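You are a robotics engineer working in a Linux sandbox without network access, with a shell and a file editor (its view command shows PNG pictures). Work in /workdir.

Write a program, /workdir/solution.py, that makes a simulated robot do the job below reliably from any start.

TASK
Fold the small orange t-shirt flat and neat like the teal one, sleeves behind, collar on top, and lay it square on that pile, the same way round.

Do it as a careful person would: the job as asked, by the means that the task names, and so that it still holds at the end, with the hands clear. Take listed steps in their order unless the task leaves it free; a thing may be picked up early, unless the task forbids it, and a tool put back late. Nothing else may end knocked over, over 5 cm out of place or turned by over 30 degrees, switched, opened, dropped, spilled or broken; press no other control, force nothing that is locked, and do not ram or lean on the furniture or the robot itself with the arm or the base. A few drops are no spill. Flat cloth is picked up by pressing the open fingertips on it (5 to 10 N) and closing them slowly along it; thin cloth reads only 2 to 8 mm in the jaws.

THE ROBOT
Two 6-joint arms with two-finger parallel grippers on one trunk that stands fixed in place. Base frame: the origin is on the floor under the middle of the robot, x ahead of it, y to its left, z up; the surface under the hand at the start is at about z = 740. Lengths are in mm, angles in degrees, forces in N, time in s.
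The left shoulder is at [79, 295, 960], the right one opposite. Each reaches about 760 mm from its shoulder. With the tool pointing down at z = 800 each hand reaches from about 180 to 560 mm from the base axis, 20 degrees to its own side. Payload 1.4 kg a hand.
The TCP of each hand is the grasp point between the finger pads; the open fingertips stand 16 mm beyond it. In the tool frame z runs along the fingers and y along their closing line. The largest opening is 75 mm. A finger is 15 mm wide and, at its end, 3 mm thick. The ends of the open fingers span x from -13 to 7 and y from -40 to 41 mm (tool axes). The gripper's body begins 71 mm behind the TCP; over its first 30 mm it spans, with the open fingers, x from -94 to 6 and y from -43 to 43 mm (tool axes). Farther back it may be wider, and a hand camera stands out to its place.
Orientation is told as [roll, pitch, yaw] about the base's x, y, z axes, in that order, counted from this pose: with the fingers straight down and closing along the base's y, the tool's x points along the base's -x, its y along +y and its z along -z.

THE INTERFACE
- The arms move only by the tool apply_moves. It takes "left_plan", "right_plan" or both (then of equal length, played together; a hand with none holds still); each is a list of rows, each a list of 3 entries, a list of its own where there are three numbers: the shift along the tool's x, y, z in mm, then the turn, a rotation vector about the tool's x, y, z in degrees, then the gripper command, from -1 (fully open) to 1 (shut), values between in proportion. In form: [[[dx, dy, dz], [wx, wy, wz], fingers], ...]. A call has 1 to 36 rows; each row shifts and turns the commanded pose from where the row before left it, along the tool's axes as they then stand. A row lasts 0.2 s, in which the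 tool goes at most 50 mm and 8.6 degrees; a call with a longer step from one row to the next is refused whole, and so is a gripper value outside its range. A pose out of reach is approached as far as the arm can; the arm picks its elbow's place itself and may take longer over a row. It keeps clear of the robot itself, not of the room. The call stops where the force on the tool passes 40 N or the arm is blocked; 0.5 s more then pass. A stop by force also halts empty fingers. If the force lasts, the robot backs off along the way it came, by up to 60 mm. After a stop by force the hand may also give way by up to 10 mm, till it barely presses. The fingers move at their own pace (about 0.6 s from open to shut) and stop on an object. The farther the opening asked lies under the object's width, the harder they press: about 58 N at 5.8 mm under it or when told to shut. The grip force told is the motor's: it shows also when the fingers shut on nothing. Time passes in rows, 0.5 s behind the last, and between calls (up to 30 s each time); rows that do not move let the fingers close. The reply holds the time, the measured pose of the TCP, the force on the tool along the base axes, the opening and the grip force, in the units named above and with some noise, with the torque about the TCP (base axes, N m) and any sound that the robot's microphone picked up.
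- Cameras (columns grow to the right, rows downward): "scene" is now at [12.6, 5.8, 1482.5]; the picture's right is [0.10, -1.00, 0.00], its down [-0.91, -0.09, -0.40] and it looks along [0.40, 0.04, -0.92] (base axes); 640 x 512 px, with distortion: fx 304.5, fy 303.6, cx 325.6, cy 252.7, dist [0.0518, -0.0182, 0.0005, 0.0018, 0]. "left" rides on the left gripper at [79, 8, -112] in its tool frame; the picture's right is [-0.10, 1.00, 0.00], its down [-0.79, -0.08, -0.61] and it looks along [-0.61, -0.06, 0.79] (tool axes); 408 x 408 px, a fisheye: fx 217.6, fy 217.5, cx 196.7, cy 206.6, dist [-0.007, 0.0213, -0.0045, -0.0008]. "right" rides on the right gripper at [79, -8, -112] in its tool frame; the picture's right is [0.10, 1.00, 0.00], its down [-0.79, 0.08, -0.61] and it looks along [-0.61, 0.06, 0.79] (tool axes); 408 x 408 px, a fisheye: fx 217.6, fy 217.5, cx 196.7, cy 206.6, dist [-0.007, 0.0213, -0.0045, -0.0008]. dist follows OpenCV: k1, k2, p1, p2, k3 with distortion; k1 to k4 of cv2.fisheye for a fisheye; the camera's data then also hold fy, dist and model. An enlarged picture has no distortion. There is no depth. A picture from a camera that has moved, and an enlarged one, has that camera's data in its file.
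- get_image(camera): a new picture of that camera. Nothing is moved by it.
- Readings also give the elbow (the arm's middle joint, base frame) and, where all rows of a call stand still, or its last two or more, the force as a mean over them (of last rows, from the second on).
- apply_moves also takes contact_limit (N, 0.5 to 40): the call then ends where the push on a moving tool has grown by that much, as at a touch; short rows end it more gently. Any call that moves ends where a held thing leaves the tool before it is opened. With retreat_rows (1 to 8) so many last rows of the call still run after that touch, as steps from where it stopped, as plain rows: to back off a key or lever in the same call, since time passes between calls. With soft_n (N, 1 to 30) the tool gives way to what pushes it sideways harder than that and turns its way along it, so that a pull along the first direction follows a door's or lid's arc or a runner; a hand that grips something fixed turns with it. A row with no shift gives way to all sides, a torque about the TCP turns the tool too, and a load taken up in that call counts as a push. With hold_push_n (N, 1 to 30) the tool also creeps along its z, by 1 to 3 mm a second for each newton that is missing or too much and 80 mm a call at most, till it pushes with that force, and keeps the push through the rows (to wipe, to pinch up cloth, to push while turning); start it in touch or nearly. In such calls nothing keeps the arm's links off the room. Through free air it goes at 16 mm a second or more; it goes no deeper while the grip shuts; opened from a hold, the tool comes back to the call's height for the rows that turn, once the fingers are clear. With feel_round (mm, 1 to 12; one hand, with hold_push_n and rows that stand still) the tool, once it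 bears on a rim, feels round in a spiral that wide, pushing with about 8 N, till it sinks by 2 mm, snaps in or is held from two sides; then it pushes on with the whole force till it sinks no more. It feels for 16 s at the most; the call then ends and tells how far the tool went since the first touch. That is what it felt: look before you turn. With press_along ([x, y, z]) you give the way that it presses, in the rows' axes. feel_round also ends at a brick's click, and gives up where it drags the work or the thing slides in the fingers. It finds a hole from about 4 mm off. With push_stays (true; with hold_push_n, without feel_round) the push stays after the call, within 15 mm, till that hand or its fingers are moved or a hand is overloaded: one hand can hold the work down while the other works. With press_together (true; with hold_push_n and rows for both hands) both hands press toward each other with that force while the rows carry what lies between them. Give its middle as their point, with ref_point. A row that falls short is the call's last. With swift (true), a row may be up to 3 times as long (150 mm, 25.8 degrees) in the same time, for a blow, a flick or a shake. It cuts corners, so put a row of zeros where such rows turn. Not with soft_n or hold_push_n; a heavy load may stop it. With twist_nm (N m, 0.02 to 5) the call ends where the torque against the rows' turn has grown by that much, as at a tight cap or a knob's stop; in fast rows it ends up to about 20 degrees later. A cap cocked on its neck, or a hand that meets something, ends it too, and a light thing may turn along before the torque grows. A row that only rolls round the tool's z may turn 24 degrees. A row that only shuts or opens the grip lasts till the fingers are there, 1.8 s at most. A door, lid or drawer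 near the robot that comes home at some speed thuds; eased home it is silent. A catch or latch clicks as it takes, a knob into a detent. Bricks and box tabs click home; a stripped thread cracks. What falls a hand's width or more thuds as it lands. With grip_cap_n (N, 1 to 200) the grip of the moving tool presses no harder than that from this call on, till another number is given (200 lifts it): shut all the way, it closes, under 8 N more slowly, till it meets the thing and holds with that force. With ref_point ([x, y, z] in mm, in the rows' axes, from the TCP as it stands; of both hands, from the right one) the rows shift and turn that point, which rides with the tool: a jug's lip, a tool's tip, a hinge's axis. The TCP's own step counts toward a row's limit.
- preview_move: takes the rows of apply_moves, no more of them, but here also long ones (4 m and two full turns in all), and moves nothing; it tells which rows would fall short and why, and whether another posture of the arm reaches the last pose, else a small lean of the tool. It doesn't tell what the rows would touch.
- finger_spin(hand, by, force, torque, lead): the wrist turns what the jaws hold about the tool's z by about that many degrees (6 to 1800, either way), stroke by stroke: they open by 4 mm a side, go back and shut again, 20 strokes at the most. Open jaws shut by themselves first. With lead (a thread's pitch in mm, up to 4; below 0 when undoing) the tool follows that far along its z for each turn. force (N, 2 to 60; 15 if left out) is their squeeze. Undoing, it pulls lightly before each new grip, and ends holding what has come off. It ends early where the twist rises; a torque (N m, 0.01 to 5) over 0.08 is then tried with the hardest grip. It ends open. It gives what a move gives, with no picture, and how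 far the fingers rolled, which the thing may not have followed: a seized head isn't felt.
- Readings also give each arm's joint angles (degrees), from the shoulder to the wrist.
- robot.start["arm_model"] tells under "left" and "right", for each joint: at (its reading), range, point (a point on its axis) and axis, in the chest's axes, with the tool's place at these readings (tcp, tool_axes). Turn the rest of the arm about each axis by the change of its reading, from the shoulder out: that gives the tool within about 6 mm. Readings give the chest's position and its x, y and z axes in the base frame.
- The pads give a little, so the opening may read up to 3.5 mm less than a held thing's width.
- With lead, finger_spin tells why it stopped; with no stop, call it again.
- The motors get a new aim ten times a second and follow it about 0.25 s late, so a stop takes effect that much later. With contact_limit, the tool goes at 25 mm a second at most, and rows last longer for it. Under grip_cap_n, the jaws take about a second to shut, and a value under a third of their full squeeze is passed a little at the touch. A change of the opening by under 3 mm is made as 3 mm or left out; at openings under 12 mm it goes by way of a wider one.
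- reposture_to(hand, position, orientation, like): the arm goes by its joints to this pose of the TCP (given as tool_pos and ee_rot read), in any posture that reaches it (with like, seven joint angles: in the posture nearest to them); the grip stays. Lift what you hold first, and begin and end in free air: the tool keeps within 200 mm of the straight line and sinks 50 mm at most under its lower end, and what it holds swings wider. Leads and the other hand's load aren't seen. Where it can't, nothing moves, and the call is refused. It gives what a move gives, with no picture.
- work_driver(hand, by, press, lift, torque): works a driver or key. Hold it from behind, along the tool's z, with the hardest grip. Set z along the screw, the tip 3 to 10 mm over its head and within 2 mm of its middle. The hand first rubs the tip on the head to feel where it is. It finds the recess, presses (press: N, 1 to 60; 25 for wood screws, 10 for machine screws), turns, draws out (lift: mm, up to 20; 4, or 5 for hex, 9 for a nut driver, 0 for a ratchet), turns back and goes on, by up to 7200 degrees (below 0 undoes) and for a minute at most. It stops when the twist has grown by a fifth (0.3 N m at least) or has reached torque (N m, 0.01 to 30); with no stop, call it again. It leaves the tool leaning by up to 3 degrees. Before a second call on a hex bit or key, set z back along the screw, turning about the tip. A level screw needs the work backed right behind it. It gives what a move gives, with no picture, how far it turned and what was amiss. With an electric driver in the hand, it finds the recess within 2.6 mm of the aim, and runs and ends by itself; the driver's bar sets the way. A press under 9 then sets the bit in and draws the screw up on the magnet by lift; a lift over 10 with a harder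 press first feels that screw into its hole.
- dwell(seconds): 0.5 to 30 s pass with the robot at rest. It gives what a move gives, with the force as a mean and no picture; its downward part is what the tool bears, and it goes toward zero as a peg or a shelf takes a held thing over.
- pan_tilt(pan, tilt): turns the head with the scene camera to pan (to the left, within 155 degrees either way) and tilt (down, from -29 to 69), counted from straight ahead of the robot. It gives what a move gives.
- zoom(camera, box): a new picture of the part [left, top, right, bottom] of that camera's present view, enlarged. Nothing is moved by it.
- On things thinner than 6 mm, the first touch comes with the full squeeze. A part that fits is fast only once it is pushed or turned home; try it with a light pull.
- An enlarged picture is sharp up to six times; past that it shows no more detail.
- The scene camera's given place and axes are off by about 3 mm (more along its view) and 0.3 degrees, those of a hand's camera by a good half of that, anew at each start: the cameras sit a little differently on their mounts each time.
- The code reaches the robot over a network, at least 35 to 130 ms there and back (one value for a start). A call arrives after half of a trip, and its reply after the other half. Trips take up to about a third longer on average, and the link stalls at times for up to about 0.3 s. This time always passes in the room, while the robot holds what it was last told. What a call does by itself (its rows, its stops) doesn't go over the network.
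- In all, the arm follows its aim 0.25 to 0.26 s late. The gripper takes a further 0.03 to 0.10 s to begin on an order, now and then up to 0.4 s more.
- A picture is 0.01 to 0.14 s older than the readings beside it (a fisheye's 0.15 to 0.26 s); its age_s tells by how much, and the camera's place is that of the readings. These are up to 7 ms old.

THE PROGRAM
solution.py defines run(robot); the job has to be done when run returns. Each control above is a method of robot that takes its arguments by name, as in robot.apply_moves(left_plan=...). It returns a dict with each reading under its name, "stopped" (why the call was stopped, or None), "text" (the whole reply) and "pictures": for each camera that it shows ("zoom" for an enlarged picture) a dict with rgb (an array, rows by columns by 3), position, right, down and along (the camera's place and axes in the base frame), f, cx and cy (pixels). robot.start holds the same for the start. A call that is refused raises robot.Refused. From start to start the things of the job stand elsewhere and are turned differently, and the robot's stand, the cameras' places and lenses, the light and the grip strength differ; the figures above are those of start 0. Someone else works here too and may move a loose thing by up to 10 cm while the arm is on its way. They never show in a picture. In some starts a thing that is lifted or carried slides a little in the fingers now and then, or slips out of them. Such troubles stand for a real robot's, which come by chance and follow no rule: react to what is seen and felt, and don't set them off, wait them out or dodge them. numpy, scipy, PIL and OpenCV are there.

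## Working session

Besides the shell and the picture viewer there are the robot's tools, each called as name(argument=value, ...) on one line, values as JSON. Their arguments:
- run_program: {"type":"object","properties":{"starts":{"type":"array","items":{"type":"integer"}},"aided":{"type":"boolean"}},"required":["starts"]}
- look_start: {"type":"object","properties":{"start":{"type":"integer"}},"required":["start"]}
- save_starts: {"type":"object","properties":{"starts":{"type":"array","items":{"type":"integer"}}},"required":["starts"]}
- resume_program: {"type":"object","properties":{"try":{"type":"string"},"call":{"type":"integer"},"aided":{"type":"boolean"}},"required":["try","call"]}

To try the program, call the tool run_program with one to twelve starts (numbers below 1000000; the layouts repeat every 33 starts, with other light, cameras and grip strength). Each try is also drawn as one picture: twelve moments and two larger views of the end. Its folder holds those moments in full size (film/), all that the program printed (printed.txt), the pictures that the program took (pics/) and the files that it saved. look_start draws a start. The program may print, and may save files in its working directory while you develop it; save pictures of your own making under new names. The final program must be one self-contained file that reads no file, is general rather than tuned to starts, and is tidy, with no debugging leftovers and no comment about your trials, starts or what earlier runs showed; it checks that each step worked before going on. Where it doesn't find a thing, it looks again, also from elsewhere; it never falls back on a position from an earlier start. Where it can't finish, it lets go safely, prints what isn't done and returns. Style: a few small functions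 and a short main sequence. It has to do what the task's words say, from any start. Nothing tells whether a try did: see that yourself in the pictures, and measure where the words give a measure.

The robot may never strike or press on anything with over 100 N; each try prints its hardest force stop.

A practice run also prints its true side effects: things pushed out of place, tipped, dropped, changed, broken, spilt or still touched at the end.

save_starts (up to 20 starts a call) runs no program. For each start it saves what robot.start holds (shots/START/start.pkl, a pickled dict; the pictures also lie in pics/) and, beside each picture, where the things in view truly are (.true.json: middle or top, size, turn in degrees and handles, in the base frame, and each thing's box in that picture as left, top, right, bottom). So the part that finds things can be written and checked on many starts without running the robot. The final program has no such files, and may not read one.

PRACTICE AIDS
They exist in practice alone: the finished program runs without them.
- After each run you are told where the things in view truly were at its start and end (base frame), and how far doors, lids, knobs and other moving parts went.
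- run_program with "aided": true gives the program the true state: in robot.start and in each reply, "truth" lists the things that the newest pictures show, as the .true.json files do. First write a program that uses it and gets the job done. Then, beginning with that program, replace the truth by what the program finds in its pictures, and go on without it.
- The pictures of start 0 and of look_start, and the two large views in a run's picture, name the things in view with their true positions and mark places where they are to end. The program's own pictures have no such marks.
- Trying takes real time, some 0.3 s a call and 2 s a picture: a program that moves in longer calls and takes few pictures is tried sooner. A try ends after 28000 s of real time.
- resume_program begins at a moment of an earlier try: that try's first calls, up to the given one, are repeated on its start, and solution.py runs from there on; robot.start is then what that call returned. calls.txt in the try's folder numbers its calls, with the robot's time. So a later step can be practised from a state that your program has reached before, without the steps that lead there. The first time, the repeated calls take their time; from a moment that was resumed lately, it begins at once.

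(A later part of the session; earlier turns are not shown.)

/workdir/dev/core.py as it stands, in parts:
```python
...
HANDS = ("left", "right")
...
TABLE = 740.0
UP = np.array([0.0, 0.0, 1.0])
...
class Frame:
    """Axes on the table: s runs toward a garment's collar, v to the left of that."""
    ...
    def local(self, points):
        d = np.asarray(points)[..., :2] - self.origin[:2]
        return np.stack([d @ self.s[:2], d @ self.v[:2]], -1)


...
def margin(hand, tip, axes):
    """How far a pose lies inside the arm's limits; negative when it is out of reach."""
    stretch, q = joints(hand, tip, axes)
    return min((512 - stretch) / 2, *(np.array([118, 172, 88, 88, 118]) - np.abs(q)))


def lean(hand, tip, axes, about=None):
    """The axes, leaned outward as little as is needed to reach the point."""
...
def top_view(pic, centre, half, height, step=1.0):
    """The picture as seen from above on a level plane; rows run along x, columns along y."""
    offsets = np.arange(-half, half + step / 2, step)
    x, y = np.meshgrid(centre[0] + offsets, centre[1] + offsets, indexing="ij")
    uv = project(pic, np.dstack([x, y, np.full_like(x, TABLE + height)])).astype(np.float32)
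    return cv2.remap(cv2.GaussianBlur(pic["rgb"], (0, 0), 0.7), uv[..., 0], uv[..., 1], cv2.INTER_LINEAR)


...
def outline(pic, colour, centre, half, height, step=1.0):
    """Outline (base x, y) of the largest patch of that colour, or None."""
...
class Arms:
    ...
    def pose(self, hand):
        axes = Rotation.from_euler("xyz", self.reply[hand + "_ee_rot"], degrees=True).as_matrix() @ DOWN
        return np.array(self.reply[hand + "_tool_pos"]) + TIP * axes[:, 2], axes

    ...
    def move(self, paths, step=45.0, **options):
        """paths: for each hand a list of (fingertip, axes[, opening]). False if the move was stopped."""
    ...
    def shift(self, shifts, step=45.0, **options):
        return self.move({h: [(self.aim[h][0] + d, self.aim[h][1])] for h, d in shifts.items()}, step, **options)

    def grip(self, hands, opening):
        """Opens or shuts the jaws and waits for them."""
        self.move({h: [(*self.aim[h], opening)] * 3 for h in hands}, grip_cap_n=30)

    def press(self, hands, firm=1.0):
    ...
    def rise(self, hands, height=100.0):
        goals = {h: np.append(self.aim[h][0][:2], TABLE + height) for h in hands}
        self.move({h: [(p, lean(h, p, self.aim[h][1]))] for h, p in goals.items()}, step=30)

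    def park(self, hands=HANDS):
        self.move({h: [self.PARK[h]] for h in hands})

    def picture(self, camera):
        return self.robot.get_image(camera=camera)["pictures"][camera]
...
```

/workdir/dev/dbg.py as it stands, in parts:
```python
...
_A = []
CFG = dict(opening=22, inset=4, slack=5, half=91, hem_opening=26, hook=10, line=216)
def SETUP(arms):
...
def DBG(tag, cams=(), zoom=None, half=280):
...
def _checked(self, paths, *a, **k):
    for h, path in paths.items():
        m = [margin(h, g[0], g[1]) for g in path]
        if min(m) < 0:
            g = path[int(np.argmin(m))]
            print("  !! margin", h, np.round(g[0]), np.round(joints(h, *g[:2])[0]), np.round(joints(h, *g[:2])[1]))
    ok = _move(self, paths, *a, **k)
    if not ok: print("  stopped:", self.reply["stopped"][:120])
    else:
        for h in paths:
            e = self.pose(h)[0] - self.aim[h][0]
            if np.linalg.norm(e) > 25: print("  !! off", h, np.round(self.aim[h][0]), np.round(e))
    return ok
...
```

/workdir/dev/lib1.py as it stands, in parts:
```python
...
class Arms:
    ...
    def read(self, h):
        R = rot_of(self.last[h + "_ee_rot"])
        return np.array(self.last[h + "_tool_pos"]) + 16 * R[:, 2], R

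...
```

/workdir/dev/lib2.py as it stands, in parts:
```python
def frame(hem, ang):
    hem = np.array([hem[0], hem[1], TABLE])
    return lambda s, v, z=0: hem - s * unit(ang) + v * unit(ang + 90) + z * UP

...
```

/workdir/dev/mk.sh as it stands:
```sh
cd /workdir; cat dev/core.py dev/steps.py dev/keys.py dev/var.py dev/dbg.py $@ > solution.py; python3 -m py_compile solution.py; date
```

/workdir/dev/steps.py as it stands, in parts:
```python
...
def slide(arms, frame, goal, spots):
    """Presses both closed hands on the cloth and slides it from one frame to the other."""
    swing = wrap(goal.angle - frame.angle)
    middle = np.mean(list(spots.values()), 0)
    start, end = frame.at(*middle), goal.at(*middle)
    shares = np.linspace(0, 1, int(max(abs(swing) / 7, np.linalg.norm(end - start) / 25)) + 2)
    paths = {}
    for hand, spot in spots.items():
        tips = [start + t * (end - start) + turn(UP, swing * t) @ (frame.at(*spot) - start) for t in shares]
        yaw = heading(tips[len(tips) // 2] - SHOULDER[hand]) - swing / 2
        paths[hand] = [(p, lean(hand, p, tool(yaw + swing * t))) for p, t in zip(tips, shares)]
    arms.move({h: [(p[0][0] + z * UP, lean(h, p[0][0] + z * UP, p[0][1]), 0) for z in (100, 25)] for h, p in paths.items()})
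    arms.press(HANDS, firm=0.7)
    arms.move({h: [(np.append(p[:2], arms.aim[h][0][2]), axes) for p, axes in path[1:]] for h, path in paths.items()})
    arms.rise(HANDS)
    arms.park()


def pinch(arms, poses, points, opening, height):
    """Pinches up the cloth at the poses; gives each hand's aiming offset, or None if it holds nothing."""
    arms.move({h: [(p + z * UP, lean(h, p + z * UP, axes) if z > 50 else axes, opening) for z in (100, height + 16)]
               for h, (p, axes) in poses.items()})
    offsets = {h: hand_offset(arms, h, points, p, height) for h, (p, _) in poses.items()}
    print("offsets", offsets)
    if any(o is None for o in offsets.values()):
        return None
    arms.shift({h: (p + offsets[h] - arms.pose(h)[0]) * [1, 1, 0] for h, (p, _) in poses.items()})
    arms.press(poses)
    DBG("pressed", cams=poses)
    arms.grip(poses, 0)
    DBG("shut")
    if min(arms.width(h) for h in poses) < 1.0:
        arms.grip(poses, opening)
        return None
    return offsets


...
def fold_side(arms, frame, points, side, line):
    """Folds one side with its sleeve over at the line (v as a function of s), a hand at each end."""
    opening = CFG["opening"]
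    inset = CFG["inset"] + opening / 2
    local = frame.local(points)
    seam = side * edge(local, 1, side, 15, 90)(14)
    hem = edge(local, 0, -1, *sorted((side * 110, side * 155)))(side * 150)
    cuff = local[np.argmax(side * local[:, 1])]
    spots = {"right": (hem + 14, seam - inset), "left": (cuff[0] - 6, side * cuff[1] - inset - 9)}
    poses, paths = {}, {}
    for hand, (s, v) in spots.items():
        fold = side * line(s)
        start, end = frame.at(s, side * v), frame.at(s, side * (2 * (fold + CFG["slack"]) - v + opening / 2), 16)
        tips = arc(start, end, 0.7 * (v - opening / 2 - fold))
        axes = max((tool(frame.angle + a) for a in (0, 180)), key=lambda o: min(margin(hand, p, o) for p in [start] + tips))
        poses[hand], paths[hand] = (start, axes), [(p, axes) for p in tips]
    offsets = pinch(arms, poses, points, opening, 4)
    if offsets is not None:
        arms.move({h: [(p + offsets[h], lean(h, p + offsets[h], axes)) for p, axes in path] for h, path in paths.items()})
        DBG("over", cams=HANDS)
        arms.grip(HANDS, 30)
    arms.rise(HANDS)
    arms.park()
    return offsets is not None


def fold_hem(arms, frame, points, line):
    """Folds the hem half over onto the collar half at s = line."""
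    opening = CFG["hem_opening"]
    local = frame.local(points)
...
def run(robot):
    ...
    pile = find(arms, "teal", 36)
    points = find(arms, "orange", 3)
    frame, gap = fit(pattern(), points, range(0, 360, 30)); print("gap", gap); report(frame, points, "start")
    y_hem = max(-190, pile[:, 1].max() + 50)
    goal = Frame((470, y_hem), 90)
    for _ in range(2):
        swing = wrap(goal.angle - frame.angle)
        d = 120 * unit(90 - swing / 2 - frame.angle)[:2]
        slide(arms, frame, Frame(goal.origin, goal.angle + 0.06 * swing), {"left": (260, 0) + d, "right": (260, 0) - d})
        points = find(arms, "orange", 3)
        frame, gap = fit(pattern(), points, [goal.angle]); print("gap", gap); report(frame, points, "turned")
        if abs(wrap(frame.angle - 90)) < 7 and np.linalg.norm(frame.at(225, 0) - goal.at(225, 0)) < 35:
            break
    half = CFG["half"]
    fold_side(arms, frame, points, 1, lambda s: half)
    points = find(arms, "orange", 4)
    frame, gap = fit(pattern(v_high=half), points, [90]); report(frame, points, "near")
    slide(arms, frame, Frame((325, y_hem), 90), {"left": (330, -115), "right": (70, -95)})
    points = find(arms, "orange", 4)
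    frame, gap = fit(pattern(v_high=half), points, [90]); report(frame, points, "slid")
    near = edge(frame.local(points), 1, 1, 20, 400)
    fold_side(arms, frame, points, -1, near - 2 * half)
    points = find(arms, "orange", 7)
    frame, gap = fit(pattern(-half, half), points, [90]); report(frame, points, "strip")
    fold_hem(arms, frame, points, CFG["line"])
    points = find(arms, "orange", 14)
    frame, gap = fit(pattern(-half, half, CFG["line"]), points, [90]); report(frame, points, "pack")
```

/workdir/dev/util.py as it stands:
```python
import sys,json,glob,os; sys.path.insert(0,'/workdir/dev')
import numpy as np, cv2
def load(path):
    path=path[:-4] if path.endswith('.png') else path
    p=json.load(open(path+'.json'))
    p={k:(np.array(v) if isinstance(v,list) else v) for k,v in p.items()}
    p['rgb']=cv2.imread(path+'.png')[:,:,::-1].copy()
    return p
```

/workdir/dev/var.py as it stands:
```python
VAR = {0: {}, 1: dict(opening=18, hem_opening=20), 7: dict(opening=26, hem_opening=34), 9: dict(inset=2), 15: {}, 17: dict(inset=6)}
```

View /workdir/dev/a.png

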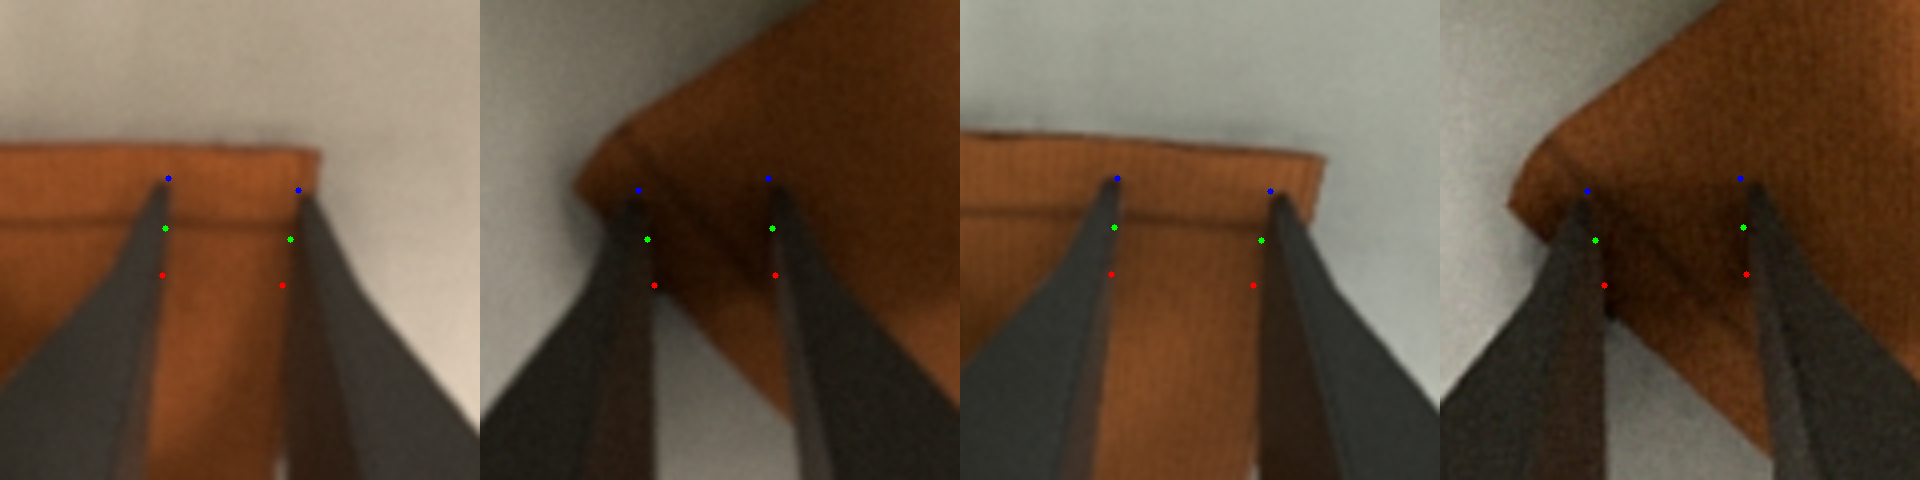

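```bash
cd /workdir/dev && python3 - <<'EOF'
import re
s=open('core.py').read()
s=s.replace('''    return min((512 - stretch) / 2, *(np.array([118, 172, 88, 88, 118]) - np.abs(q)))''','''    return min((510 - stretch) / 2, *(np.array([118, 172, 88, 88, 118]) - np.abs(q)))''')
s=s.replace('''    def grip(self, hands, opening):
        """Opens or shuts the jaws and waits for them."""
        self.move({h: [(*self.aim[h], opening)] * 3 for h in hands}, grip_cap_n=30)
''','''    def grip(self, hands, opening):
        """Opens or shuts the jaws and waits for them."""
        self.move({h: [(*self.aim[h], opening)] * 2 for h in hands}, grip_cap_n=CFG["cap"])
''')
s=s.replace('''        self.move({h: [self.PARK[h]] for h in hands})
''','''        self.move({h: [self.PARK[h]] for h in hands})
        self.aim.update({h: self.pose(h) for h in hands if np.linalg.norm(self.pose(h)[0] - self.aim[h][0]) > 15})
''')
open('core.py','w').write(s)

s=open('steps.py').read()
s=s.replace('''for h, path in paths.items()})
    arms.rise(HANDS)
    arms.park()


def pinch''','''for h, path in paths.items()})
    lag = {h: (arms.aim[h][0] - arms.pose(h)[0]) * [1, 1, 0] for h in HANDS}
    arms.shift(lag, step=20)
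    DBG("slid %s" % np.round(list(lag.values()))[:, :2].ravel())
    arms.shift({h: 20 * UP - lag[h] for h in HANDS}, step=20)
    arms.rise(HANDS)
    arms.park()


def pinch''')
s=s.replace('''    spots = {"right": (hem + 14, seam - inset), "left": (cuff[0] - 6, side * cuff[1] - inset - 9)}''','''    depth = side * cuff[1] - CFG["inset"] - 6
    span = local[side * local[:, 1] > depth, 0]
    spots = {"right": (hem + 14, seam - inset), "left": ((span.min() + span.max()) / 2, depth - opening / 2)}''')
s=s.replace('''        poses[hand], paths[hand] = (start, axes), [(p, axes) for p in tips]''','''        poses[hand], paths[hand] = (start + 3 * axes[:, 0], axes), [(p + 3 * axes[:, 0], axes) for p in tips]''')
s=s.replace('''        DBG("over", cams=HANDS)
        arms.grip(HANDS, 30)
    arms.rise(HANDS)
    arms.park()
    return offsets is not None


def fold_hem''','''        DBG("over", cams=HANDS)
        arms.grip(HANDS, 30)
        if CFG["sweep"]:
            arms.move({h: [(p, lean(h, p, arms.aim[h][1]))] for h in HANDS for p in [arms.aim[h][0] - side * frame.v * CFG["sweep"]]}, step=20)
    arms.rise(HANDS)
    arms.park()
    return offsets is not None


def fold_hem''')
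s=s.replace('''Frame(goal.origin, goal.angle + 0.06 * swing)''','''goal''')
s=s.replace('''    fold_side(arms, frame, points, 1, lambda s: half)
''','''    if not fold_side(arms, frame, points, 1, lambda s: half): return
''')
s=s.replace('''    fold_side(arms, frame, points, -1, near - 2 * half)
''','''    if not fold_side(arms, frame, points, -1, near - 2 * half): return
''')
s=s.replace('''{"left": (330, -115), "right": (70, -95)})''','''{"left": (340, CFG["sv"]), "right": (70, CFG["sv"])})''')
s=s.replace('''    arms.grip(poses, 0)
    DBG("shut")
''','''    arms.grip(poses, 0)
    DBG("shut")
    arms.shift({h: UP * (TABLE + 15 - arms.aim[h][0][2]) for h in poses})
    DBG("lifted", cams=poses)
''')
open('steps.py','w').write(s)

s=open('dbg.py').read()
s=s.replace('CFG = dict(opening=22, inset=4, slack=5, half=91, hem_opening=26, hook=10, line=216)','CFG = dict(opening=36, inset=9, slack=5, half=91, hem_opening=36, hook=10, line=216, cap=30, sweep=0, sv=55)')
s=s.replace('''np.round(self.aim[h][0]), np.round(e))''','''np.round(self.aim[h][0]), np.round(e), repr(self.reply["text"][:300]))''')
open('dbg.py','w').write(s)
open('var.py','w').write('''VAR = {0: dict(opening=30, hem_opening=30), 1: dict(opening=30, hem_opening=30, cap=200, sv=0), 2: dict(opening=30, hem_opening=30, inset=14, sweep=35),
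 7: dict(), 9: dict(cap=200, sv=0), 15: dict(sweep=35), 17: dict(opening=44, hem_opening=44), 18: dict(opening=44, hem_opening=44, sweep=35, cap=200), 19: dict(inset=14, sweep=35, sv=0)}
''')
EOF
bash mk.sh
```

```text
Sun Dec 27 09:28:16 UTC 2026
```

run_program(starts=[0,1,2,7,9,15,17,18,19])

```text
start 0: the program ran to its end; ended at 111 s after 89 calls; force stops 0; side effects: none; picture: runs/009_start0/film.png
truly, at the start (base frame, mm): small orange t-shirt middle [445.0, 68.0, 742.0], its own corners (two of the hem, then the upper outer ends) [[697.0, 201.0, 742.0], [652.0, -129.0, 742.0], [297.0, -167.0, 743.0], [366.0, 333.0, 743.0]], the middle of its top edge [244.0, 95.0, 742.0], 100% lying open; folded teal t-shirt middle [449.0, -390.0, 771.0], turned 114.0 degrees; folded yellow t-shirt middle [436.0, -386.0, 750.0], turned 112.0 degrees
truly, at the end (base frame, mm): small orange t-shirt middle [344.0, 116.0, 754.0], its own corners (two of the hem, then the upper outer ends) [[384.0, 229.0, 753.0], [314.0, 209.0, 772.0], [384.0, 129.0, 756.0], [333.0, 143.0, 759.0]], the middle of its top edge [339.0, 227.0, 742.0], 26% lying open; folded teal t-shirt middle [449.0, -390.0, 771.0], turned 114.0 degrees; folded yellow t-shirt middle [436.0, -386.0, 750.0], turned 112.0 degrees

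start 1: the program ran to its end; ended at 113 s after 88 calls; force stops 0; side effects: none; picture: runs/009_start1/film.png
truly, at the start (base frame, mm): small orange t-shirt middle [435.0, 23.0, 742.0], its own corners (two of the hem, then the upper outer ends) [[648.0, 213.0, 742.0], [683.0, -118.0, 742.0], [347.0, -240.0, 743.0], [294.0, 262.0, 743.0]], the middle of its top edge [233.0, 2.0, 742.0], 100% lying open; folded teal t-shirt middle [364.0, -412.0, 771.0], turned 97.0 degrees; folded yellow t-shirt middle [351.0, -410.0, 750.0], turned 94.0 degrees
truly, at the end (base frame, mm): small orange t-shirt middle [351.0, 127.0, 755.0], its own corners (two of the hem, then the upper outer ends) [[386.0, 197.0, 784.0], [293.0, 240.0, 777.0], [348.0, 132.0, 749.0], [365.0, 152.0, 770.0]], the middle of its top edge [341.0, 230.0, 742.0], 26% lying open; folded teal t-shirt middle [364.0, -412.0, 771.0], turned 97.0 degrees; folded yellow t-shirt middle [351.0, -410.0, 750.0], turned 94.0 degrees

start 2: the program ran to its end; ended at 78 s after 63 calls; force stops 0; side effects: none; picture: runs/009_start2/film.png
truly, at the start (base frame, mm): small orange t-shirt middle [428.0, 81.0, 742.0], its own corners (two of the hem, then the upper outer ends) [[642.0, 269.0, 742.0], [675.0, -62.0, 742.0], [338.0, -181.0, 743.0], [289.0, 321.0, 743.0]], the middle of its top edge [226.0, 62.0, 742.0], 100% lying open; folded teal t-shirt middle [430.0, -476.0, 771.0], turned 121.0 degrees; folded yellow t-shirt middle [418.0, -471.0, 750.0], turned 119.0 degrees
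truly, at the end (base frame, mm): small orange t-shirt middle [371.0, 39.0, 744.0], its own corners (two of the hem, then the upper outer ends) [[503.0, -182.0, 745.0], [270.0, -173.0, 755.0], [408.0, 130.0, 760.0], [565.0, 166.0, 745.0]], the middle of its top edge [329.0, 238.0, 742.0], 76% lying open; folded teal t-shirt middle [430.0, -476.0, 771.0], turned 121.0 degrees; folded yellow t-shirt middle [418.0, -471.0, 750.0], turned 119.0 degrees

start 7: the program ran to its end; ended at 106 s after 87 calls; force stops 0; side effects: none; picture: runs/009_start7/film.png
truly, at the start (base frame, mm): small orange t-shirt middle [429.0, -1.0, 742.0], its own corners (two of the hem, then the upper outer ends) [[668.0, 155.0, 742.0], [652.0, -178.0, 742.0], [302.0, -247.0, 743.0], [326.0, 257.0, 743.0]], the middle of its top edge [226.0, 9.0, 742.0], 100% lying open; folded teal t-shirt middle [415.0, -405.0, 771.0], turned 100.0 degrees; folded yellow t-shirt middle [402.0, -406.0, 750.0], turned 98.0 degrees
truly, at the end (base frame, mm): small orange t-shirt middle [345.0, 124.0, 754.0], its own corners (two of the hem, then the upper outer ends) [[378.0, 197.0, 778.0], [294.0, 195.0, 779.0], [356.0, 122.0, 755.0], [340.0, 155.0, 762.0]], the middle of its top edge [337.0, 231.0, 742.0], 25% lying open; folded teal t-shirt middle [415.0, -405.0, 771.0], turned 100.0 degrees; folded yellow t-shirt middle [402.0, -406.0, 750.0], turned 98.0 degrees

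start 9: the program ran to its end; ended at 102 s after 83 calls; force stops 0; side effects: none; picture: runs/009_start9/film.png
truly, at the start (base frame, mm): small orange t-shirt middle [456.0, 116.0, 742.0], its own corners (two of the hem, then the upper outer ends) [[723.0, 218.0, 742.0], [637.0, -104.0, 742.0], [280.0, -98.0, 743.0], [410.0, 390.0, 743.0]], the middle of its top edge [260.0, 169.0, 742.0], 100% lying open; folded teal t-shirt middle [367.0, -294.0, 771.0], turned 84.0 degrees; folded yellow t-shirt middle [357.0, -279.0, 750.0], turned 81.0 degrees
truly, at the end (base frame, mm): small orange t-shirt middle [343.0, 88.0, 747.0], its own corners (two of the hem, then the upper outer ends) [[381.0, -141.0, 753.0], [301.0, -137.0, 758.0], [357.0, 185.0, 756.0], [341.0, 195.0, 769.0]], the middle of its top edge [339.0, 289.0, 742.0], 52% lying open; folded teal t-shirt middle [367.0, -294.0, 771.0], turned 84.0 degrees

start 15: the program ran to its end; ended at 123 s after 100 calls; force stops 0; side effects: none; picture: runs/009_start15/film.png
truly, at the start (base frame, mm): small orange t-shirt middle [520.0, 131.0, 742.0], its own corners (two of the hem, then the upper outer ends) [[713.0, 341.0, 742.0], [781.0, 15.0, 742.0], [459.0, -140.0, 743.0], [356.0, 355.0, 743.0]], the middle of its top edge [321.0, 90.0, 742.0], 100% lying open; folded teal t-shirt middle [552.0, -340.0, 771.0], turned 101.0 degrees; folded yellow t-shirt middle [539.0, -341.0, 750.0], turned 99.0 degrees
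truly, at the end (base frame, mm): small orange t-shirt middle [317.0, 131.0, 754.0], its own corners (two of the hem, then the upper outer ends) [[330.0, 246.0, 771.0], [268.0, 250.0, 742.0], [349.0, 107.0, 751.0], [311.0, 148.0, 763.0]], the middle of its top edge [321.0, 230.0, 742.0], 26% lying open; folded teal t-shirt middle [552.0, -340.0, 771.0], turned 101.0 degrees; folded yellow t-shirt middle [539.0, -341.0, 750.0], turned 99.0 degrees

start 17: the program ran to its end; ended at 109 s after 89 calls; force stops 0; side effects: none; picture: runs/009_start17/film.png
truly, at the start (base frame, mm): small orange t-shirt middle [404.0, -49.0, 742.0], its own corners (two of the hem, then the upper outer ends) [[613.0, 145.0, 742.0], [654.0, -186.0, 742.0], [321.0, -313.0, 743.0], [259.0, 187.0, 743.0]], the middle of its top edge [203.0, -74.0, 742.0], 100% lying open; folded teal t-shirt middle [371.0, -511.0, 771.0], turned 79.0 degrees; folded yellow t-shirt middle [363.0, -497.0, 750.0], turned 76.0 degrees
truly, at the end (base frame, mm): small orange t-shirt middle [351.0, 147.0, 755.0], its own corners (two of the hem, then the upper outer ends) [[425.0, 216.0, 783.0], [278.0, 219.0, 786.0], [360.0, 140.0, 755.0], [347.0, 167.0, 758.0]], the middle of its top edge [340.0, 242.0, 742.0], 24% lying open; folded teal t-shirt middle [371.0, -511.0, 771.0], turned 79.0 degrees; folded yellow t-shirt middle [363.0, -497.0, 750.0], turned 76.0 degrees

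start 18: the program ran to its end; ended at 117 s after 91 calls; force stops 1, the hardest at 40 N; side effects: none; picture: runs/009_start18/film.png
truly, at the start (base frame, mm): small orange t-shirt middle [445.0, 132.0, 742.0], its own corners (two of the hem, then the upper outer ends) [[654.0, 326.0, 742.0], [695.0, -5.0, 742.0], [362.0, -133.0, 743.0], [300.0, 368.0, 743.0]], the middle of its top edge [244.0, 107.0, 742.0], 100% lying open; folded teal t-shirt middle [355.0, -295.0, 771.0], turned 78.0 degrees; folded yellow t-shirt middle [347.0, -282.0, 750.0], turned 76.0 degrees
truly, at the end (base frame, mm): small orange t-shirt middle [287.0, 179.0, 752.0], its own corners (two of the hem, then the upper outer ends) [[287.0, 312.0, 742.0], [241.0, 229.0, 769.0], [145.0, 189.0, 745.0], [240.0, 190.0, 750.0]], the middle of its top edge [372.0, 278.0, 752.0], 30% lying open; folded teal t-shirt middle [355.0, -295.0, 771.0], turned 78.0 degrees; folded yellow t-shirt middle [347.0, -282.0, 750.0], turned 76.0 degrees

start 19: the program ran to its end; ended at 112 s after 92 calls; force stops 0; side effects: none; picture: runs/009_start19/film.png
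truly, at the start (base frame, mm): small orange t-shirt middle [440.0, 53.0, 742.0], its own corners (two of the hem, then the upper outer ends) [[666.0, 226.0, 742.0], [677.0, -107.0, 742.0], [333.0, -203.0, 743.0], [317.0, 301.0, 743.0]], the middle of its top edge [237.0, 46.0, 742.0], 100% lying open; folded teal t-shirt middle [355.0, -374.0, 771.0], turned 115.0 degrees; folded yellow t-shirt middle [343.0, -369.0, 750.0], turned 113.0 degrees
truly, at the end (base frame, mm): small orange t-shirt middle [347.0, 135.0, 754.0], its own corners (two of the hem, then the upper outer ends) [[384.0, 197.0, 774.0], [305.0, 211.0, 767.0], [359.0, 149.0, 751.0], [340.0, 163.0, 755.0]], the middle of its top edge [339.0, 235.0, 742.0], 24% lying open; folded teal t-shirt middle [355.0, -374.0, 771.0], turned 115.0 degrees; folded yellow t-shirt middle [343.0, -369.0, 750.0], turned 113.0 degrees
```

```bash
cd /workdir; for s in 0 2 9 18; do echo "== $s"; grep -v -e "^gap" -e "^offsets" -e "^start" runs/009_start$s/log.txt | cut -c1-330; done; for s in 1 7 15 17 19; do echo "== $s"; grep -e "^shut" -e "^lifted" runs/009_start$s/log.txt | sed 's/|[^w]*w/ /g' | tr '\n' ';'; echo; done; python3 - <<'EOF'
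import sys; sys.path.insert(0,'/workdir/dev')
open('/workdir/dev/tops.py','w').write('''# usage: tops.py out run starts first last [size]: top views of the zoom pictures
from util import *
from core import *
out,run=sys.argv[1],sys.argv[2]
starts=sys.argv[3].split(','); sel=sys.argv[4]; size=int(sys.argv[5]) if len(sys.argv)>5 else 300
rows=[]
for s in starts:
    fs=sorted(glob.glob(f'/workdir/runs/{run}_start{s}/pics/*_zoom.png'))
    fs=eval('fs['+sel+']')
    row=[]
    for f in fs:
        p=load(f)
        d=p['along']; c=p['position']+d*(745-p['position'][2])/d[2]
        o=outline(p,'orange',c,330,5,2.0)
        half=250
        if o is not None:
            c=(o.max(0)+o.min(0))/2; half=max(np.ptp(o,axis=0).max()/2+20,150)
        im=top_view(p,c,half,8,2*half/size)[::-1,::-1,::-1][:size,:size].copy()
        cv2.putText(im,s+' '+os.path.basename(f)[:3],(3,14),0,0.45,(255,255,255),1,cv2.LINE_AA)
        row.append(im)
    rows.append(row)
cols=int(sys.argv[6]) if len(sys.argv)>6 else None
if cols:
    t=sum(rows,[]); rows=[t[i:i+cols] for i in range(0,len(t),cols)]
n=max(map(len,rows))
cv2.imwrite(f'/workdir/dev/{out}.png',np.vstack([np.hstack(r+[np.zeros((size,size,3),np.uint8)]*(n-len(r))) for r in rows]))
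''')
EOF
cd dev; python3 tops.py a 009 0,1,7,15,17,19 3: 300
```

```text
== 0
{'opening': 30, 'inset': 9, 'slack': 5, 'half': 91, 'hem_opening': 30, 'hook': 10, 'line': 216, 'cap': 30, 'sweep': 0, 'sv': 55}
slid [  3.  -3. -10.   1.] t=15/45 | l [551 161 743] e[-1  4 11] F[-3  0  2] w0.0 | r [393 -17 744] e[12  2 10] F[4 0 4] w0.0
turned frame [ 501. -187.] 96.8 v+ [165. 164.] v- [-165. -163.] ext [   1. -249.] [446. 253.]
pressed t=29/76 | l [243 123 742] e[ 1 -3 12] F[-1  1 12] w30.0 | r [ 364 -186  743] e[ 4  1 13] F[-2 -1  8] w30.0
shut t=32/98 | l [244 123 742] e[ 2 -3 12] F[-1  0 13] w2.8 | r [ 369 -186  743] e[ 9  1 13] F[-1 -1  8] w3.2
lifted t=32/105 | l [242 126 752] e[ 0  0 -3] F[ 1 -1 -2] w2.8 | r [ 358 -189  750] e[-2 -2 -5] F[ 0  0 -2] w3.0
over t=36/128 | l [479 153 759] e[-3  1  3] F[-2  1  1] w2.8 | r [ 435 -176  759] e[-1  1  3] F[0 0 0] w3.0
near frame [ 487. -190.] 95.7 v+ [86. 88.] v- [-161. -158.] ext [  -2. -250.] [448.  88.]
  !! off left [270. 150. 734.] [ 24. -10.  10.] 't: 50.2\nleft_tool_pos: [292.4, 141.0, 759.5]\nleft_ee_rot: [0.7, -4.5, -32.1]\nleft_wrist_force: [4.3, -1.6, 8.5]\nleft_torque: [0.02, 0.02, -0.04]\nleft_grip_width: 0.0\nleft_gripper_force: 44.8\nleft_joint angles: [34.5, 27.7, 0.0, 125.4, 22.5, 90.9, 2.5]\nleft_elbow: [177.0, 2
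  !! off left [246. 160. 734.] [ 28. -14.  10.] 't: 51.2\nleft_tool_pos: [273.2, 145.8, 759.4]\nleft_ee_rot: [0.5, -5.7, -32.1]\nleft_wrist_force: [4.0, -2.1, 9.9]\nleft_torque: [0.04, -0.01, 0.01]\nleft_grip_width: 0.0\nleft_gripper_force: 44.6\nleft_joint angles: [35.8, 24.0, 0.0, 131.7, 18.7, 90.9, 3.7]\nleft_elbow: [162.9, 2
  !! off right [ 250. -128.  733.] [22. 12. 11.] 't: 51.2\nleft_tool_pos: [273.2, 145.8, 759.4]\nleft_ee_rot: [0.5, -5.7, -32.1]\nleft_wrist_force: [4.0, -2.1, 9.9]\nleft_torque: [0.04, -0.01, 0.01]\nleft_grip_width: 0.0\nleft_gripper_force: 44.6\nleft_joint angles: [35.8, 24.0, 0.0, 131.7, 18.7, 90.9, 3.7]\nleft_elbow: [162.9, 
slid [-24.  10. -20.  -8.] t=51/184 | l [275 145 743] e[ 28 -14  10] F[ 4 -2 10] w0.0 | r [ 272 -117  744] e[22 12 11] F[3 2 9] w0.0
slid frame [ 324. -194.] 90.0 v+ [85. 86.] v- [-163. -159.] ext [  -3. -251.] [447.  86.]
pressed t=65/222 | l [549 130 741] e[ 4  0 19] F[-3  1  7] w30.0 | r [ 470 -177  743] e[ 6  0 16] F[-1 -1  5] w30.0
shut t=68/247 | l [550 129 741] e[ 6 -1 19] F[-3  2  5] w2.5 | r [ 472 -176  743] e[ 8  0 16] F[0 0 6] w3.8
lifted t=69/255 | l [541 132 746] e[-3  2 -9] F[ 4 -1  0] w2.5 | r [ 462 -180  747] e[-2 -3 -8] F[1 0 0] w3.8
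over t=72/293 | l [329 130 759] e[ 3 -1  3] F[0 0 1] w2.2 | r [ 411 -177  754] e[ 2 -2 -2] F[ 1  0 -1] w3.8
strip frame [ 343. -198.] 91.0 v+ [90. 90.] v- [-92. -87.] ext [  2. -94.] [447.  91.]
pressed t=92/363 | l [ 414 -191  749] e[ 6 -6 20] F[1 0 4] w30.5 | r [ 286 -177  750] e[ 8  4 12] F[-2 -3 15] w29.5
shut t=95/385 | l [ 413 -193  748] e[ 4 -8 20] F[-2  1  5] w2.0 | r [ 294 -173  750] e[16  7 13] F[-2 -2 13] w4.2
lifted t=96/393 | l [ 408 -188  750] e[ 0 -3 -5] F[ 1 -1  0] w2.0 | r [ 285 -178  755] e[7 2 0] F[2 0 0] w4.2
half t=99/415 | l [409   9 874] e[ 2  1 -5] F[ 2 -1  0] w2.0 | r [278  10 880] e[-1 -1  1] F[-2 -2  0] w4.2
over t=101/435 | l [407 202 767] e[3 0 3] F[1 0 1] w2.0 | r [277 204 772] e[ 2 -1  8] F[ 0 -2  2] w4.2
  !! off left [270. 440. 980.] [  59. -109.  -68.] 't: 111.1\nleft_tool_pos: [327.1, 334.6, 927.1]\nleft_ee_rot: [-9.0, -12.7, -24.6]\nleft_wrist_force: [1.0, 0.4, -0.8]\nleft_torque: [0.03, -0.03, -0.01]\nleft_grip_width: 30.0\nleft_gripper_force: 0.2\nleft_joint angles: [-11.0, 3.5, 0.0, 112.3, 59.1, 75.2, -36.0]\nleft_elbow: 
  !! off right [ 130. -600.  980.] [ 73. 403. -70.] 't: 111.1\nleft_tool_pos: [327.1, 334.6, 927.1]\nleft_ee_rot: [-9.0, -12.7, -24.6]\nleft_wrist_force: [1.0, 0.4, -0.8]\nleft_torque: [0.03, -0.03, -0.01]\nleft_grip_width: 30.0\nleft_gripper_force: 0.2\nleft_joint angles: [-11.0, 3.5, 0.0, 112.3, 59.1, 75.2, -36.0]\nleft_elbow:
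pack frame [ 342. -198.] 89.8 v+ [93. 91.] v- [-93. -93.] ext [222. -94.] [440.  93.]
== 2
{'opening': 30, 'inset': 14, 'slack': 5, 'half': 91, 'hem_opening': 30, 'hook': 10, 'line': 216, 'cap': 30, 'sweep': 35, 'sv': 55}
slid [ 1. -4. -9.  1.] t=16/50 | l [561 150 742] e[1 4 9] F[-6  2  2] w0.0 | r [383  -8 743] e[10  2 10] F[ 3 -1  5] w0.0
turned frame [ 492. -179.] 93.7 v+ [163. 165.] v- [-166. -162.] ext [   2. -255.] [446. 256.]
pressed t=30/78 | l [238 130 741] e[ 3 -3 11] F[ 0  0 13] w30.0 | r [ 361 -175  742] e[ 2  4 14] F[-3  1 11] w30.0
shut t=32/99 | l [238 131 741] e[ 4 -1 11] F[-2  1 12] w2.2 | r [ 364 -175  742] e[ 5  3 14] F[-1  1 10] w1.8
lifted t=33/105 | l [235 134 752] e[ 0  2 -3] F[ 0 -1 -2] w2.2 | r [ 357 -177  749] e[-2  1 -6] F[ 0  0 -1] w1.7
over t=36/134 | l [469 145 759] e[-3 -1  3] F[-3  1  0] w2.2 | r [ 420 -171  758] e[-3  0  2] F[-1 -1  1] w1.7
near frame [ 470. -183.] 91.7 v+ [90. 86.] v- [-165. -157.] ext [  -3. -246.] [446.  91.]
  !! off right [ 270. -120.  734.] [20. 11. 11.] 't: 52.3\nleft_tool_pos: [290.7, 144.8, 759.2]\nleft_ee_rot: [1.0, -3.8, -29.0]\nleft_wrist_force: [3.3, -0.2, 9.6]\nleft_torque: [0.07, -0.02, -0.02]\nleft_grip_width: 0.0\nleft_gripper_force: 6.6\nleft_joint angles: [33.9, 27.7, 0.0, 125.7, 22.9, 91.3, 4.9]\nleft_elbow: [178.1, 
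  !! off left [248. 155. 734.] [ 26. -10.   9.] 't: 53.3\nleft_tool_pos: [273.2, 146.3, 759.0]\nleft_ee_rot: [0.8, -4.8, -29.0]\nleft_wrist_force: [3.9, -0.5, 10.3]\nleft_torque: [0.01, 0.02, -0.05]\nleft_grip_width: 0.0\nleft_gripper_force: 6.8\nleft_joint angles: [35.6, 24.6, 0.0, 130.7, 19.9, 91.3, 6.5]\nleft_elbow: [166.0, 2
  !! off right [ 250. -131.  734.] [27. 18. 11.] 't: 53.3\nleft_tool_pos: [273.2, 146.3, 759.0]\nleft_ee_rot: [0.8, -4.8, -29.0]\nleft_wrist_force: [3.9, -0.5, 10.3]\nleft_torque: [0.01, 0.02, -0.05]\nleft_grip_width: 0.0\nleft_gripper_force: 6.8\nleft_joint angles: [35.6, 24.6, 0.0, 130.7, 19.9, 91.3, 6.5]\nleft_elbow: [166.0, 
slid [-22.   5. -20. -11.] t=53/199 | l [274 146 743] e[ 26 -10   9] F[ 4  0 10] w0.0 | r [ 276 -113  745] e[27 18 11] F[ 3  2 10] w0.0
slid frame [ 327. -188.] 90.2 v+ [91. 85.] v- [-167. -158.] ext [  -3. -246.] [446.  91.]
pressed t=67/236 | l [542 144 741] e[ 5 -1 19] F[0 0 6] w30.0 | r [ 469 -169  742] e[ 0 -1 17] F[-2 -2  6] w30.0
shut t=70/263 | l [544 144 742] e[ 7 -1 19] F[0 0 5] w1.8 | r [ 473 -170  742] e[ 4 -1 17] F[-1  0  8] w0.0
lifted t=71/271 | l [534 148 747] e[-2  3 -8] F[-2  1 -1] w1.8 | r [ 464 -174  747] e[-5 -5 -8] F[ 2  1 -1] w0.0
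== 9
{'opening': 36, 'inset': 9, 'slack': 5, 'half': 91, 'hem_opening': 36, 'hook': 10, 'line': 216, 'cap': 200, 'sweep': 0, 'sv': 0}
slid [  1.  -3. -10.   0.] t=15/44 | l [544 215 742] e[0 4 9] F[-4  1  2] w0.0 | r [399  26 744] e[12  2 11] F[5 2 4] w0.0
turned frame [ 484. -137.] 93.7 v+ [163. 164.] v- [-165. -162.] ext [   3. -253.] [445. 254.]
pressed t=29/74 | l [241 178 741] e[ 2 -1 11] F[-3  0 13] w36.0 | r [ 348 -135  740] e[ 2  4 13] F[-2 -1  9] w36.0
shut t=35/117 | l [243 179 741] e[ 4  0 11] F[-2  1 13] w2.9 | r [ 350 -136  740] e[ 4  2 13] F[-2  0  8] w4.0
lifted t=35/124 | l [238 184 753] e[-1  4 -2] F[ 1  0 -2] w2.9 | r [ 344 -139  750] e[-2 -1 -5] F[ 2  2 -1] w4.0
over t=38/144 | l [472 192 760] e[-1  1  4] F[-3  2  1] w2.9 | r [ 406 -131  758] e[-3  1  2] F[-2 -1  0] w4.0
near frame [ 466. -144.] 92.4 v+ [84. 87.] v- [-162. -158.] ext [   0. -249.] [447.  87.]
  !! off left [305. 203. 733.] [25. -5. 10.] 't: 54.2\nleft_tool_pos: [328.9, 198.0, 758.5]\nleft_ee_rot: [0.1, -4.2, -18.6]\nleft_wrist_force: [4.6, 0.0, 7.8]\nleft_torque: [0.02, 0.0, -0.06]\nleft_grip_width: 0.0\nleft_gripper_force: 39.0\nleft_joint angles: [20.7, 28.9, 0.0, 123.6, 23.4, 90.3, 2.0]\nleft_elbow: [197.9, 248.1,
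slid [-20.   4. -15.  -5.] t=54/203 | l [330 198 743] e[25 -5 10] F[5 0 8] w0.0 | r [326 -69 742] e[16  8 10] F[4 1 7] w0.0
slid frame [ 324. -141.] 90.1 v+ [83. 86.] v- [-163. -158.] ext [   0. -249.] [446.  87.]
pressed t=67/234 | l [546 188 742] e[ 3  0 15] F[1 1 4] w36.0 | r [ 459 -126  741] e[ 1  4 15] F[0 0 5] w36.0
shut t=69/257 | l [550 187 742] e[ 7 -1 15] F[-1  0  4] w2.5 | r [ 461 -127  741] e[ 3  3 15] F[-2 -1  5] w3.1
lifted t=70/264 | l [537 188 745] e[ -6   0 -10] F[ 0 -1  0] w2.5 | r [ 453 -131  745] e[ -5  -2 -10] F[ 0  0 -1] w3.1
over t=73/290 | l [337 187 760] e[ 5 -1  4] F[0 1 0] w2.5 | r [ 413 -129  753] e[ 1 -1 -3] F[1 0 0] w3.1
strip frame [ 343. -146.] 90.6 v+ [91. 89.] v- [-94. -86.] ext [  2. -94.] [448.  92.]
pressed t=88/338 | l [ 409 -160  749] e[ 3 -3 19] F[-2  2  6] w35.5 | r [ 280 -128  745] e[ 7  9 12] F[-1 -2 14] w36.3
shut t=94/371 | l [ 407 -162  749] e[ 2 -5 19] F[-2  2  5] w0.9 | r [ 285 -125  745] e[12 13 12] F[-3 -2 11] w3.8
lifted t=95/377 | l [ 406 -159  750] e[ 1 -2 -5] F[-1  0  0] w0.6 | r [ 269 -136  752] e[-4  2 -3] F[ 1  0 -1] w3.6
pack frame [ 337. -255.] 90.1 v+ [90. 87.] v- [-90. -87.] ext [115. -95.] [553.  92.]
== 18
{'opening': 44, 'inset': 9, 'slack': 5, 'half': 91, 'hem_opening': 44, 'hook': 10, 'line': 216, 'cap': 200, 'sweep': 35, 'sv': 55}
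slid [  3.  -5. -12.  -1.] t=16/45 | l [563 209 743] e[-1  4 10] F[-1  0  2] w0.0 | r [383  56 744] e[15  6 12] F[4 2 4] w0.0
turned frame [ 491. -114.] 94.7 v+ [151. 171.] v- [-137. -180.] ext [   4. -253.] [448. 259.]
pressed t=30/75 | l [241 203 743] e[ 1 -2 11] F[-2 -1 19] w44.2 | r [ 371 -107  742] e[ 1  6 14] F[-2  1  8] w43.8
shut t=36/118 | l [241 205 742] e[ 1  0 10] F[-3 -2 17] w3.0 | r [ 374 -108  742] e[ 3  5 14] F[-1  1  8] w4.2
lifted t=37/125 | l [240 206 753] e[ 0  1 -2] F[ 0 -2  0] w3.0 | r [ 367 -113  748] e[-3  0 -7] F[ 1  1 -1] w4.0
  stopped: stopped in row 4 (left hand): the force on the tool passed its limit at 40 N (the readings are from after the stop); the
over t=38/142 | l [253 204 778] e[0 0 0] F[ 1  1 -1] w3.0 | r [ 375 -106  753] e[0 0 0] F[ 1  0 -1] w4.0
near frame [ 443. -107.] 95.8 v+ [104. 139.] v- [-198. -191.] ext [  -4. -285.] [441. 200.]
  !! off left [247. 213. 733.] [31. -5.  9.] 't: 55.1\nleft_tool_pos: [276.5, 207.4, 758.2]\nleft_ee_rot: [0.8, -5.0, -21.1]\nleft_wrist_force: [3.6, 1.2, 11.4]\nleft_torque: [-0.02, 0.02, -0.01]\nleft_grip_width: 0.0\nleft_gripper_force: 42.1\nleft_joint angles: [23.4, 20.6, 0.0, 137.9, 16.6, 91.0, 2.3]\nleft_elbow: [162.9, 254
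slid [-23.   2. -17.  -8.] t=55/197 | l [278 207 742] e[31 -5  9] F[ 4  1 11] w0.0 | r [269 -56 743] e[17 11 10] F[4 1 7] w0.0
slid frame [ 356. -134.] 92.1 v+ [153. 159.] v- [-167. -169.] ext [   2. -264.] [444. 158.]
pressed t=70/238 | l [567 181 741] e[ 4  0 19] F[-2  1  5] w43.6 | r [ 491 -122  742] e[ 2  2 17] F[-1  1  5] w44.2
shut t=76/300 | l [569 179 740] e[ 5 -1 18] F[-2  1  5] w2.8 | r [ 491 -122  742] e[ 2  2 17] F[-2  0  6] w3.6
lifted t=76/307 | l [560 181 745] e[ -4   1 -10] F[ 2  0 -2] w2.8 | r [ 484 -127  746] e[-5 -2 -9] F[ 3  2 -1] w3.6
  !! margin left [200. 169. 756.] 92.0 [ -7. 173.  -0.  -4. 121.]
  !! off left [200. 169. 756.] [22. -1. 57.] 't: 80.4\nleft_tool_pos: [217.5, 171.3, 828.1]\nleft_ee_rot: [-16.2, 13.8, 90.0]\nleft_wrist_force: [1.3, -0.9, -0.1]\nleft_torque: [0.03, 0.05, -0.03]\nleft_grip_width: 3.0\nleft_gripper_force: 54.9\nleft_joint angles: [23.2, -29.2, 0.0, 169.0, 19.7, 84.2, 116.2]\nleft_elbow: [-39.9,
over t=80/337 | l [222 168 813] e[22 -1 57] F[ 1 -1  0] w3.0 | r [ 307 -131  774] e[ 4  0 18] F[0 1 0] w3.6
  !! margin left [200. 169. 756.] 92.0 [ -7. 173.  -0.  -4. 121.]
  !! off left [200. 169. 756.] [23. -2. 57.] 't: 81.7\nleft_tool_pos: [217.9, 171.1, 827.9]\nleft_ee_rot: [-16.2, 13.8, 89.9]\nleft_wrist_force: [0.4, 1.5, 0.6]\nleft_mean force: [0.55, 0.68, 0.63]\nleft_torque: [-0.01, 0.08, -0.11]\nleft_grip_width: 29.8\nleft_gripper_force: 0.1\nleft_joint angles: [23.2, -29.0, 0.0, 169.0, 19.
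  !! off left [165. 168. 756.] [58. -0. 57.] 't: 82.5\nleft_tool_pos: [217.9, 171.1, 827.9]\nleft_ee_rot: [-16.3, 13.8, 89.9]\nleft_wrist_force: [0.1, 0.2, 1.0]\nleft_torque: [0.02, 0.07, -0.1]\nleft_grip_width: 29.8\nleft_gripper_force: 0.1\nleft_joint angles: [23.2, -29.0, 0.0, 169.0, 19.5, 84.2, 116.1]\nleft_elbow: [-39.0, 34
  !! off right [ 268. -133.  756.] [32. -2. 14.] 't: 82.5\nleft_tool_pos: [217.9, 171.1, 827.9]\nleft_ee_rot: [-16.3, 13.8, 89.9]\nleft_wrist_force: [0.1, 0.2, 1.0]\nleft_torque: [0.02, 0.07, -0.1]\nleft_grip_width: 29.8\nleft_gripper_force: 0.1\nleft_joint angles: [23.2, -29.0, 0.0, 169.0, 19.5, 84.2, 116.1]\nleft_elbow: [-39.0
  !! off left [165. 168. 840.] [ 66. -12. -12.] 't: 83.5\nleft_tool_pos: [225.7, 160.6, 842.1]\nleft_ee_rot: [-18.2, 16.2, 89.0]\nleft_wrist_force: [1.3, -0.3, -1.6]\nleft_torque: [-0.01, -0.07, 0.01]\nleft_grip_width: 30.0\nleft_gripper_force: 0.1\nleft_joint angles: [24.3, -30.4, 0.0, 167.4, 19.8, 83.1, 117.3]\nleft_elbow: [-4
  !! off right [ 268. -133.  840.] [ 31.  -4. -16.] 't: 83.5\nleft_tool_pos: [225.7, 160.6, 842.1]\nleft_ee_rot: [-18.2, 16.2, 89.0]\nleft_wrist_force: [1.3, -0.3, -1.6]\nleft_torque: [-0.01, -0.07, 0.01]\nleft_grip_width: 30.0\nleft_gripper_force: 0.1\nleft_joint angles: [24.3, -30.4, 0.0, 167.4, 19.8, 83.1, 117.3]\nleft_elbow:
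  !! off left [270. 440. 980.] [  66. -219.  -43.] 't: 86.3\nleft_tool_pos: [340.6, 219.9, 952.3]\nleft_ee_rot: [16.3, 2.9, 60.6]\nleft_wrist_force: [-1.5, 0.7, -0.6]\nleft_torque: [0.0, -0.02, 0.03]\nleft_grip_width: 30.0\nleft_gripper_force: 0.1\nleft_joint angles: [9.4, 22.5, 0.0, 86.5, 87.2, 92.8, 70.0]\nleft_elbow: [180.0, 
  !! off right [ 130. -600.  980.] [ 94. 210. -75.] 't: 86.3\nleft_tool_pos: [340.6, 219.9, 952.3]\nleft_ee_rot: [16.3, 2.9, 60.6]\nleft_wrist_force: [-1.5, 0.7, -0.6]\nleft_torque: [0.0, -0.02, 0.03]\nleft_grip_width: 30.0\nleft_gripper_force: 0.1\nleft_joint angles: [9.4, 22.5, 0.0, 86.5, 87.2, 92.8, 70.0]\nleft_elbow: [180.0,
strip frame [ 300. -143.] 92.3 v+ [91. 82.] v- [-86. -92.] ext [  0. -95.] [447. 100.]
pressed t=94/378 | l [ 357 -149  750] e[ 2 -3 19] F[-2  4  6] w43.8 | r [ 262 -133  742] e[ 8  4 11] F[-3 -3 12] w43.6
  !! off right [ 254. -137.  731.] [23. 12. 12.] 't: 100.2\nleft_tool_pos: [354.5, -144.1, 763.9]\nleft_ee_rot: [-0.1, -32.0, -88.3]\nleft_wrist_force: [-1.8, 2.7, 5.1]\nleft_mean force: [-1.66, 2.51, 5.27]\nleft_torque: [0.06, -0.02, -0.05]\nleft_grip_width: 6.4\nleft_gripper_force: 18.6\nleft_joint angles: [53.3, 54.4, 0.0, 77
shut t=100/422 | l [ 355 -153  750] e[ 0 -6 19] F[-2  3  5] w6.4 | r [ 276 -126  743] e[23 12 12] F[ 0 -1  6] w1.8
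lifted t=101/428 | l [ 353 -149  752] e[-2 -3 -3] F[0 0 0] w6.4 | r [ 258 -136  755] e[4 1 0] F[ 2  0 -2] w1.8
half t=104/447 | l [348  49 879] e[ 1 -2 -2] F[ 2 -1  0] w6.2 | r [256  46 877] e[ 6 -1  3] F[ 0 -2  0] w1.8
over t=106/466 | l [340 248 769] e[2 1 5] F[ 0 -1  1] w6.2 | r [252 232 775] e[ 8  0 11] F[ 0 -1  1] w1.8
  !! off left [270. 440. 980.] [ 32. -88. -65.] 't: 116.4\nleft_tool_pos: [299.7, 355.7, 930.7]\nleft_ee_rot: [-8.7, -12.6, -24.8]\nleft_wrist_force: [-1.1, -0.8, -0.4]\nleft_torque: [-0.03, -0.01, -0.02]\nleft_grip_width: 30.4\nleft_gripper_force: 0.1\nleft_joint angles: [-16.4, -0.9, 0.0, 116.0, 61.3, 75.2, -41.7]\nleft_elbow:
  !! off right [ 130. -600.  980.] [ 58. 393. -66.] 't: 116.4\nleft_tool_pos: [299.7, 355.7, 930.7]\nleft_ee_rot: [-8.7, -12.6, -24.8]\nleft_wrist_force: [-1.1, -0.8, -0.4]\nleft_torque: [-0.03, -0.01, -0.02]\nleft_grip_width: 30.4\nleft_gripper_force: 0.1\nleft_joint angles: [-16.4, -0.9, 0.0, 116.0, 61.3, 75.2, -41.7]\nleft_el
pack frame [ 315. -124.] 95.1 v+ [117.  66.] v- [-98. -92.] ext [ 213. -103.] [449. 106.]
== 1
shut t=36/126  3.7  3.1;lifted t=36/135  3.7  3.1;shut t=75/328  1.9  4.3;lifted t=76/335  1.9  4.3;shut t=101/446  5.9  2.2;lifted t=102/456  5.9  1.6;
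== 7
shut t=32/101  2.9  2.3;lifted t=33/108  2.9  2.3;shut t=68/248  3.4  3.6;lifted t=69/257  3.4  3.6;shut t=89/357  3.2  4.8;lifted t=90/362  3.2  4.6;
== 15
shut t=47/138  2.7  4.0;lifted t=48/146  2.7  4.0;shut t=84/296  2.2  3.6;lifted t=84/305  2.2  3.6;shut t=107/410  4.3  3.1;lifted t=108/418  4.1  2.9;
== 17
shut t=31/95  2.6  3.6;lifted t=32/103  2.5  3.6;shut t=67/258  3.1  3.5;lifted t=68/267  3.1  3.4;shut t=93/402  5.2  5.2;lifted t=94/410  5.2  5.1;
== 19
shut t=34/106  2.5  3.5;lifted t=34/113  2.5  3.5;shut t=76/294  3.2  3.8;lifted t=77/303  3.2  3.8;shut t=100/404  5.8  2.0;lifted t=100/411  5.5  2.0;
```

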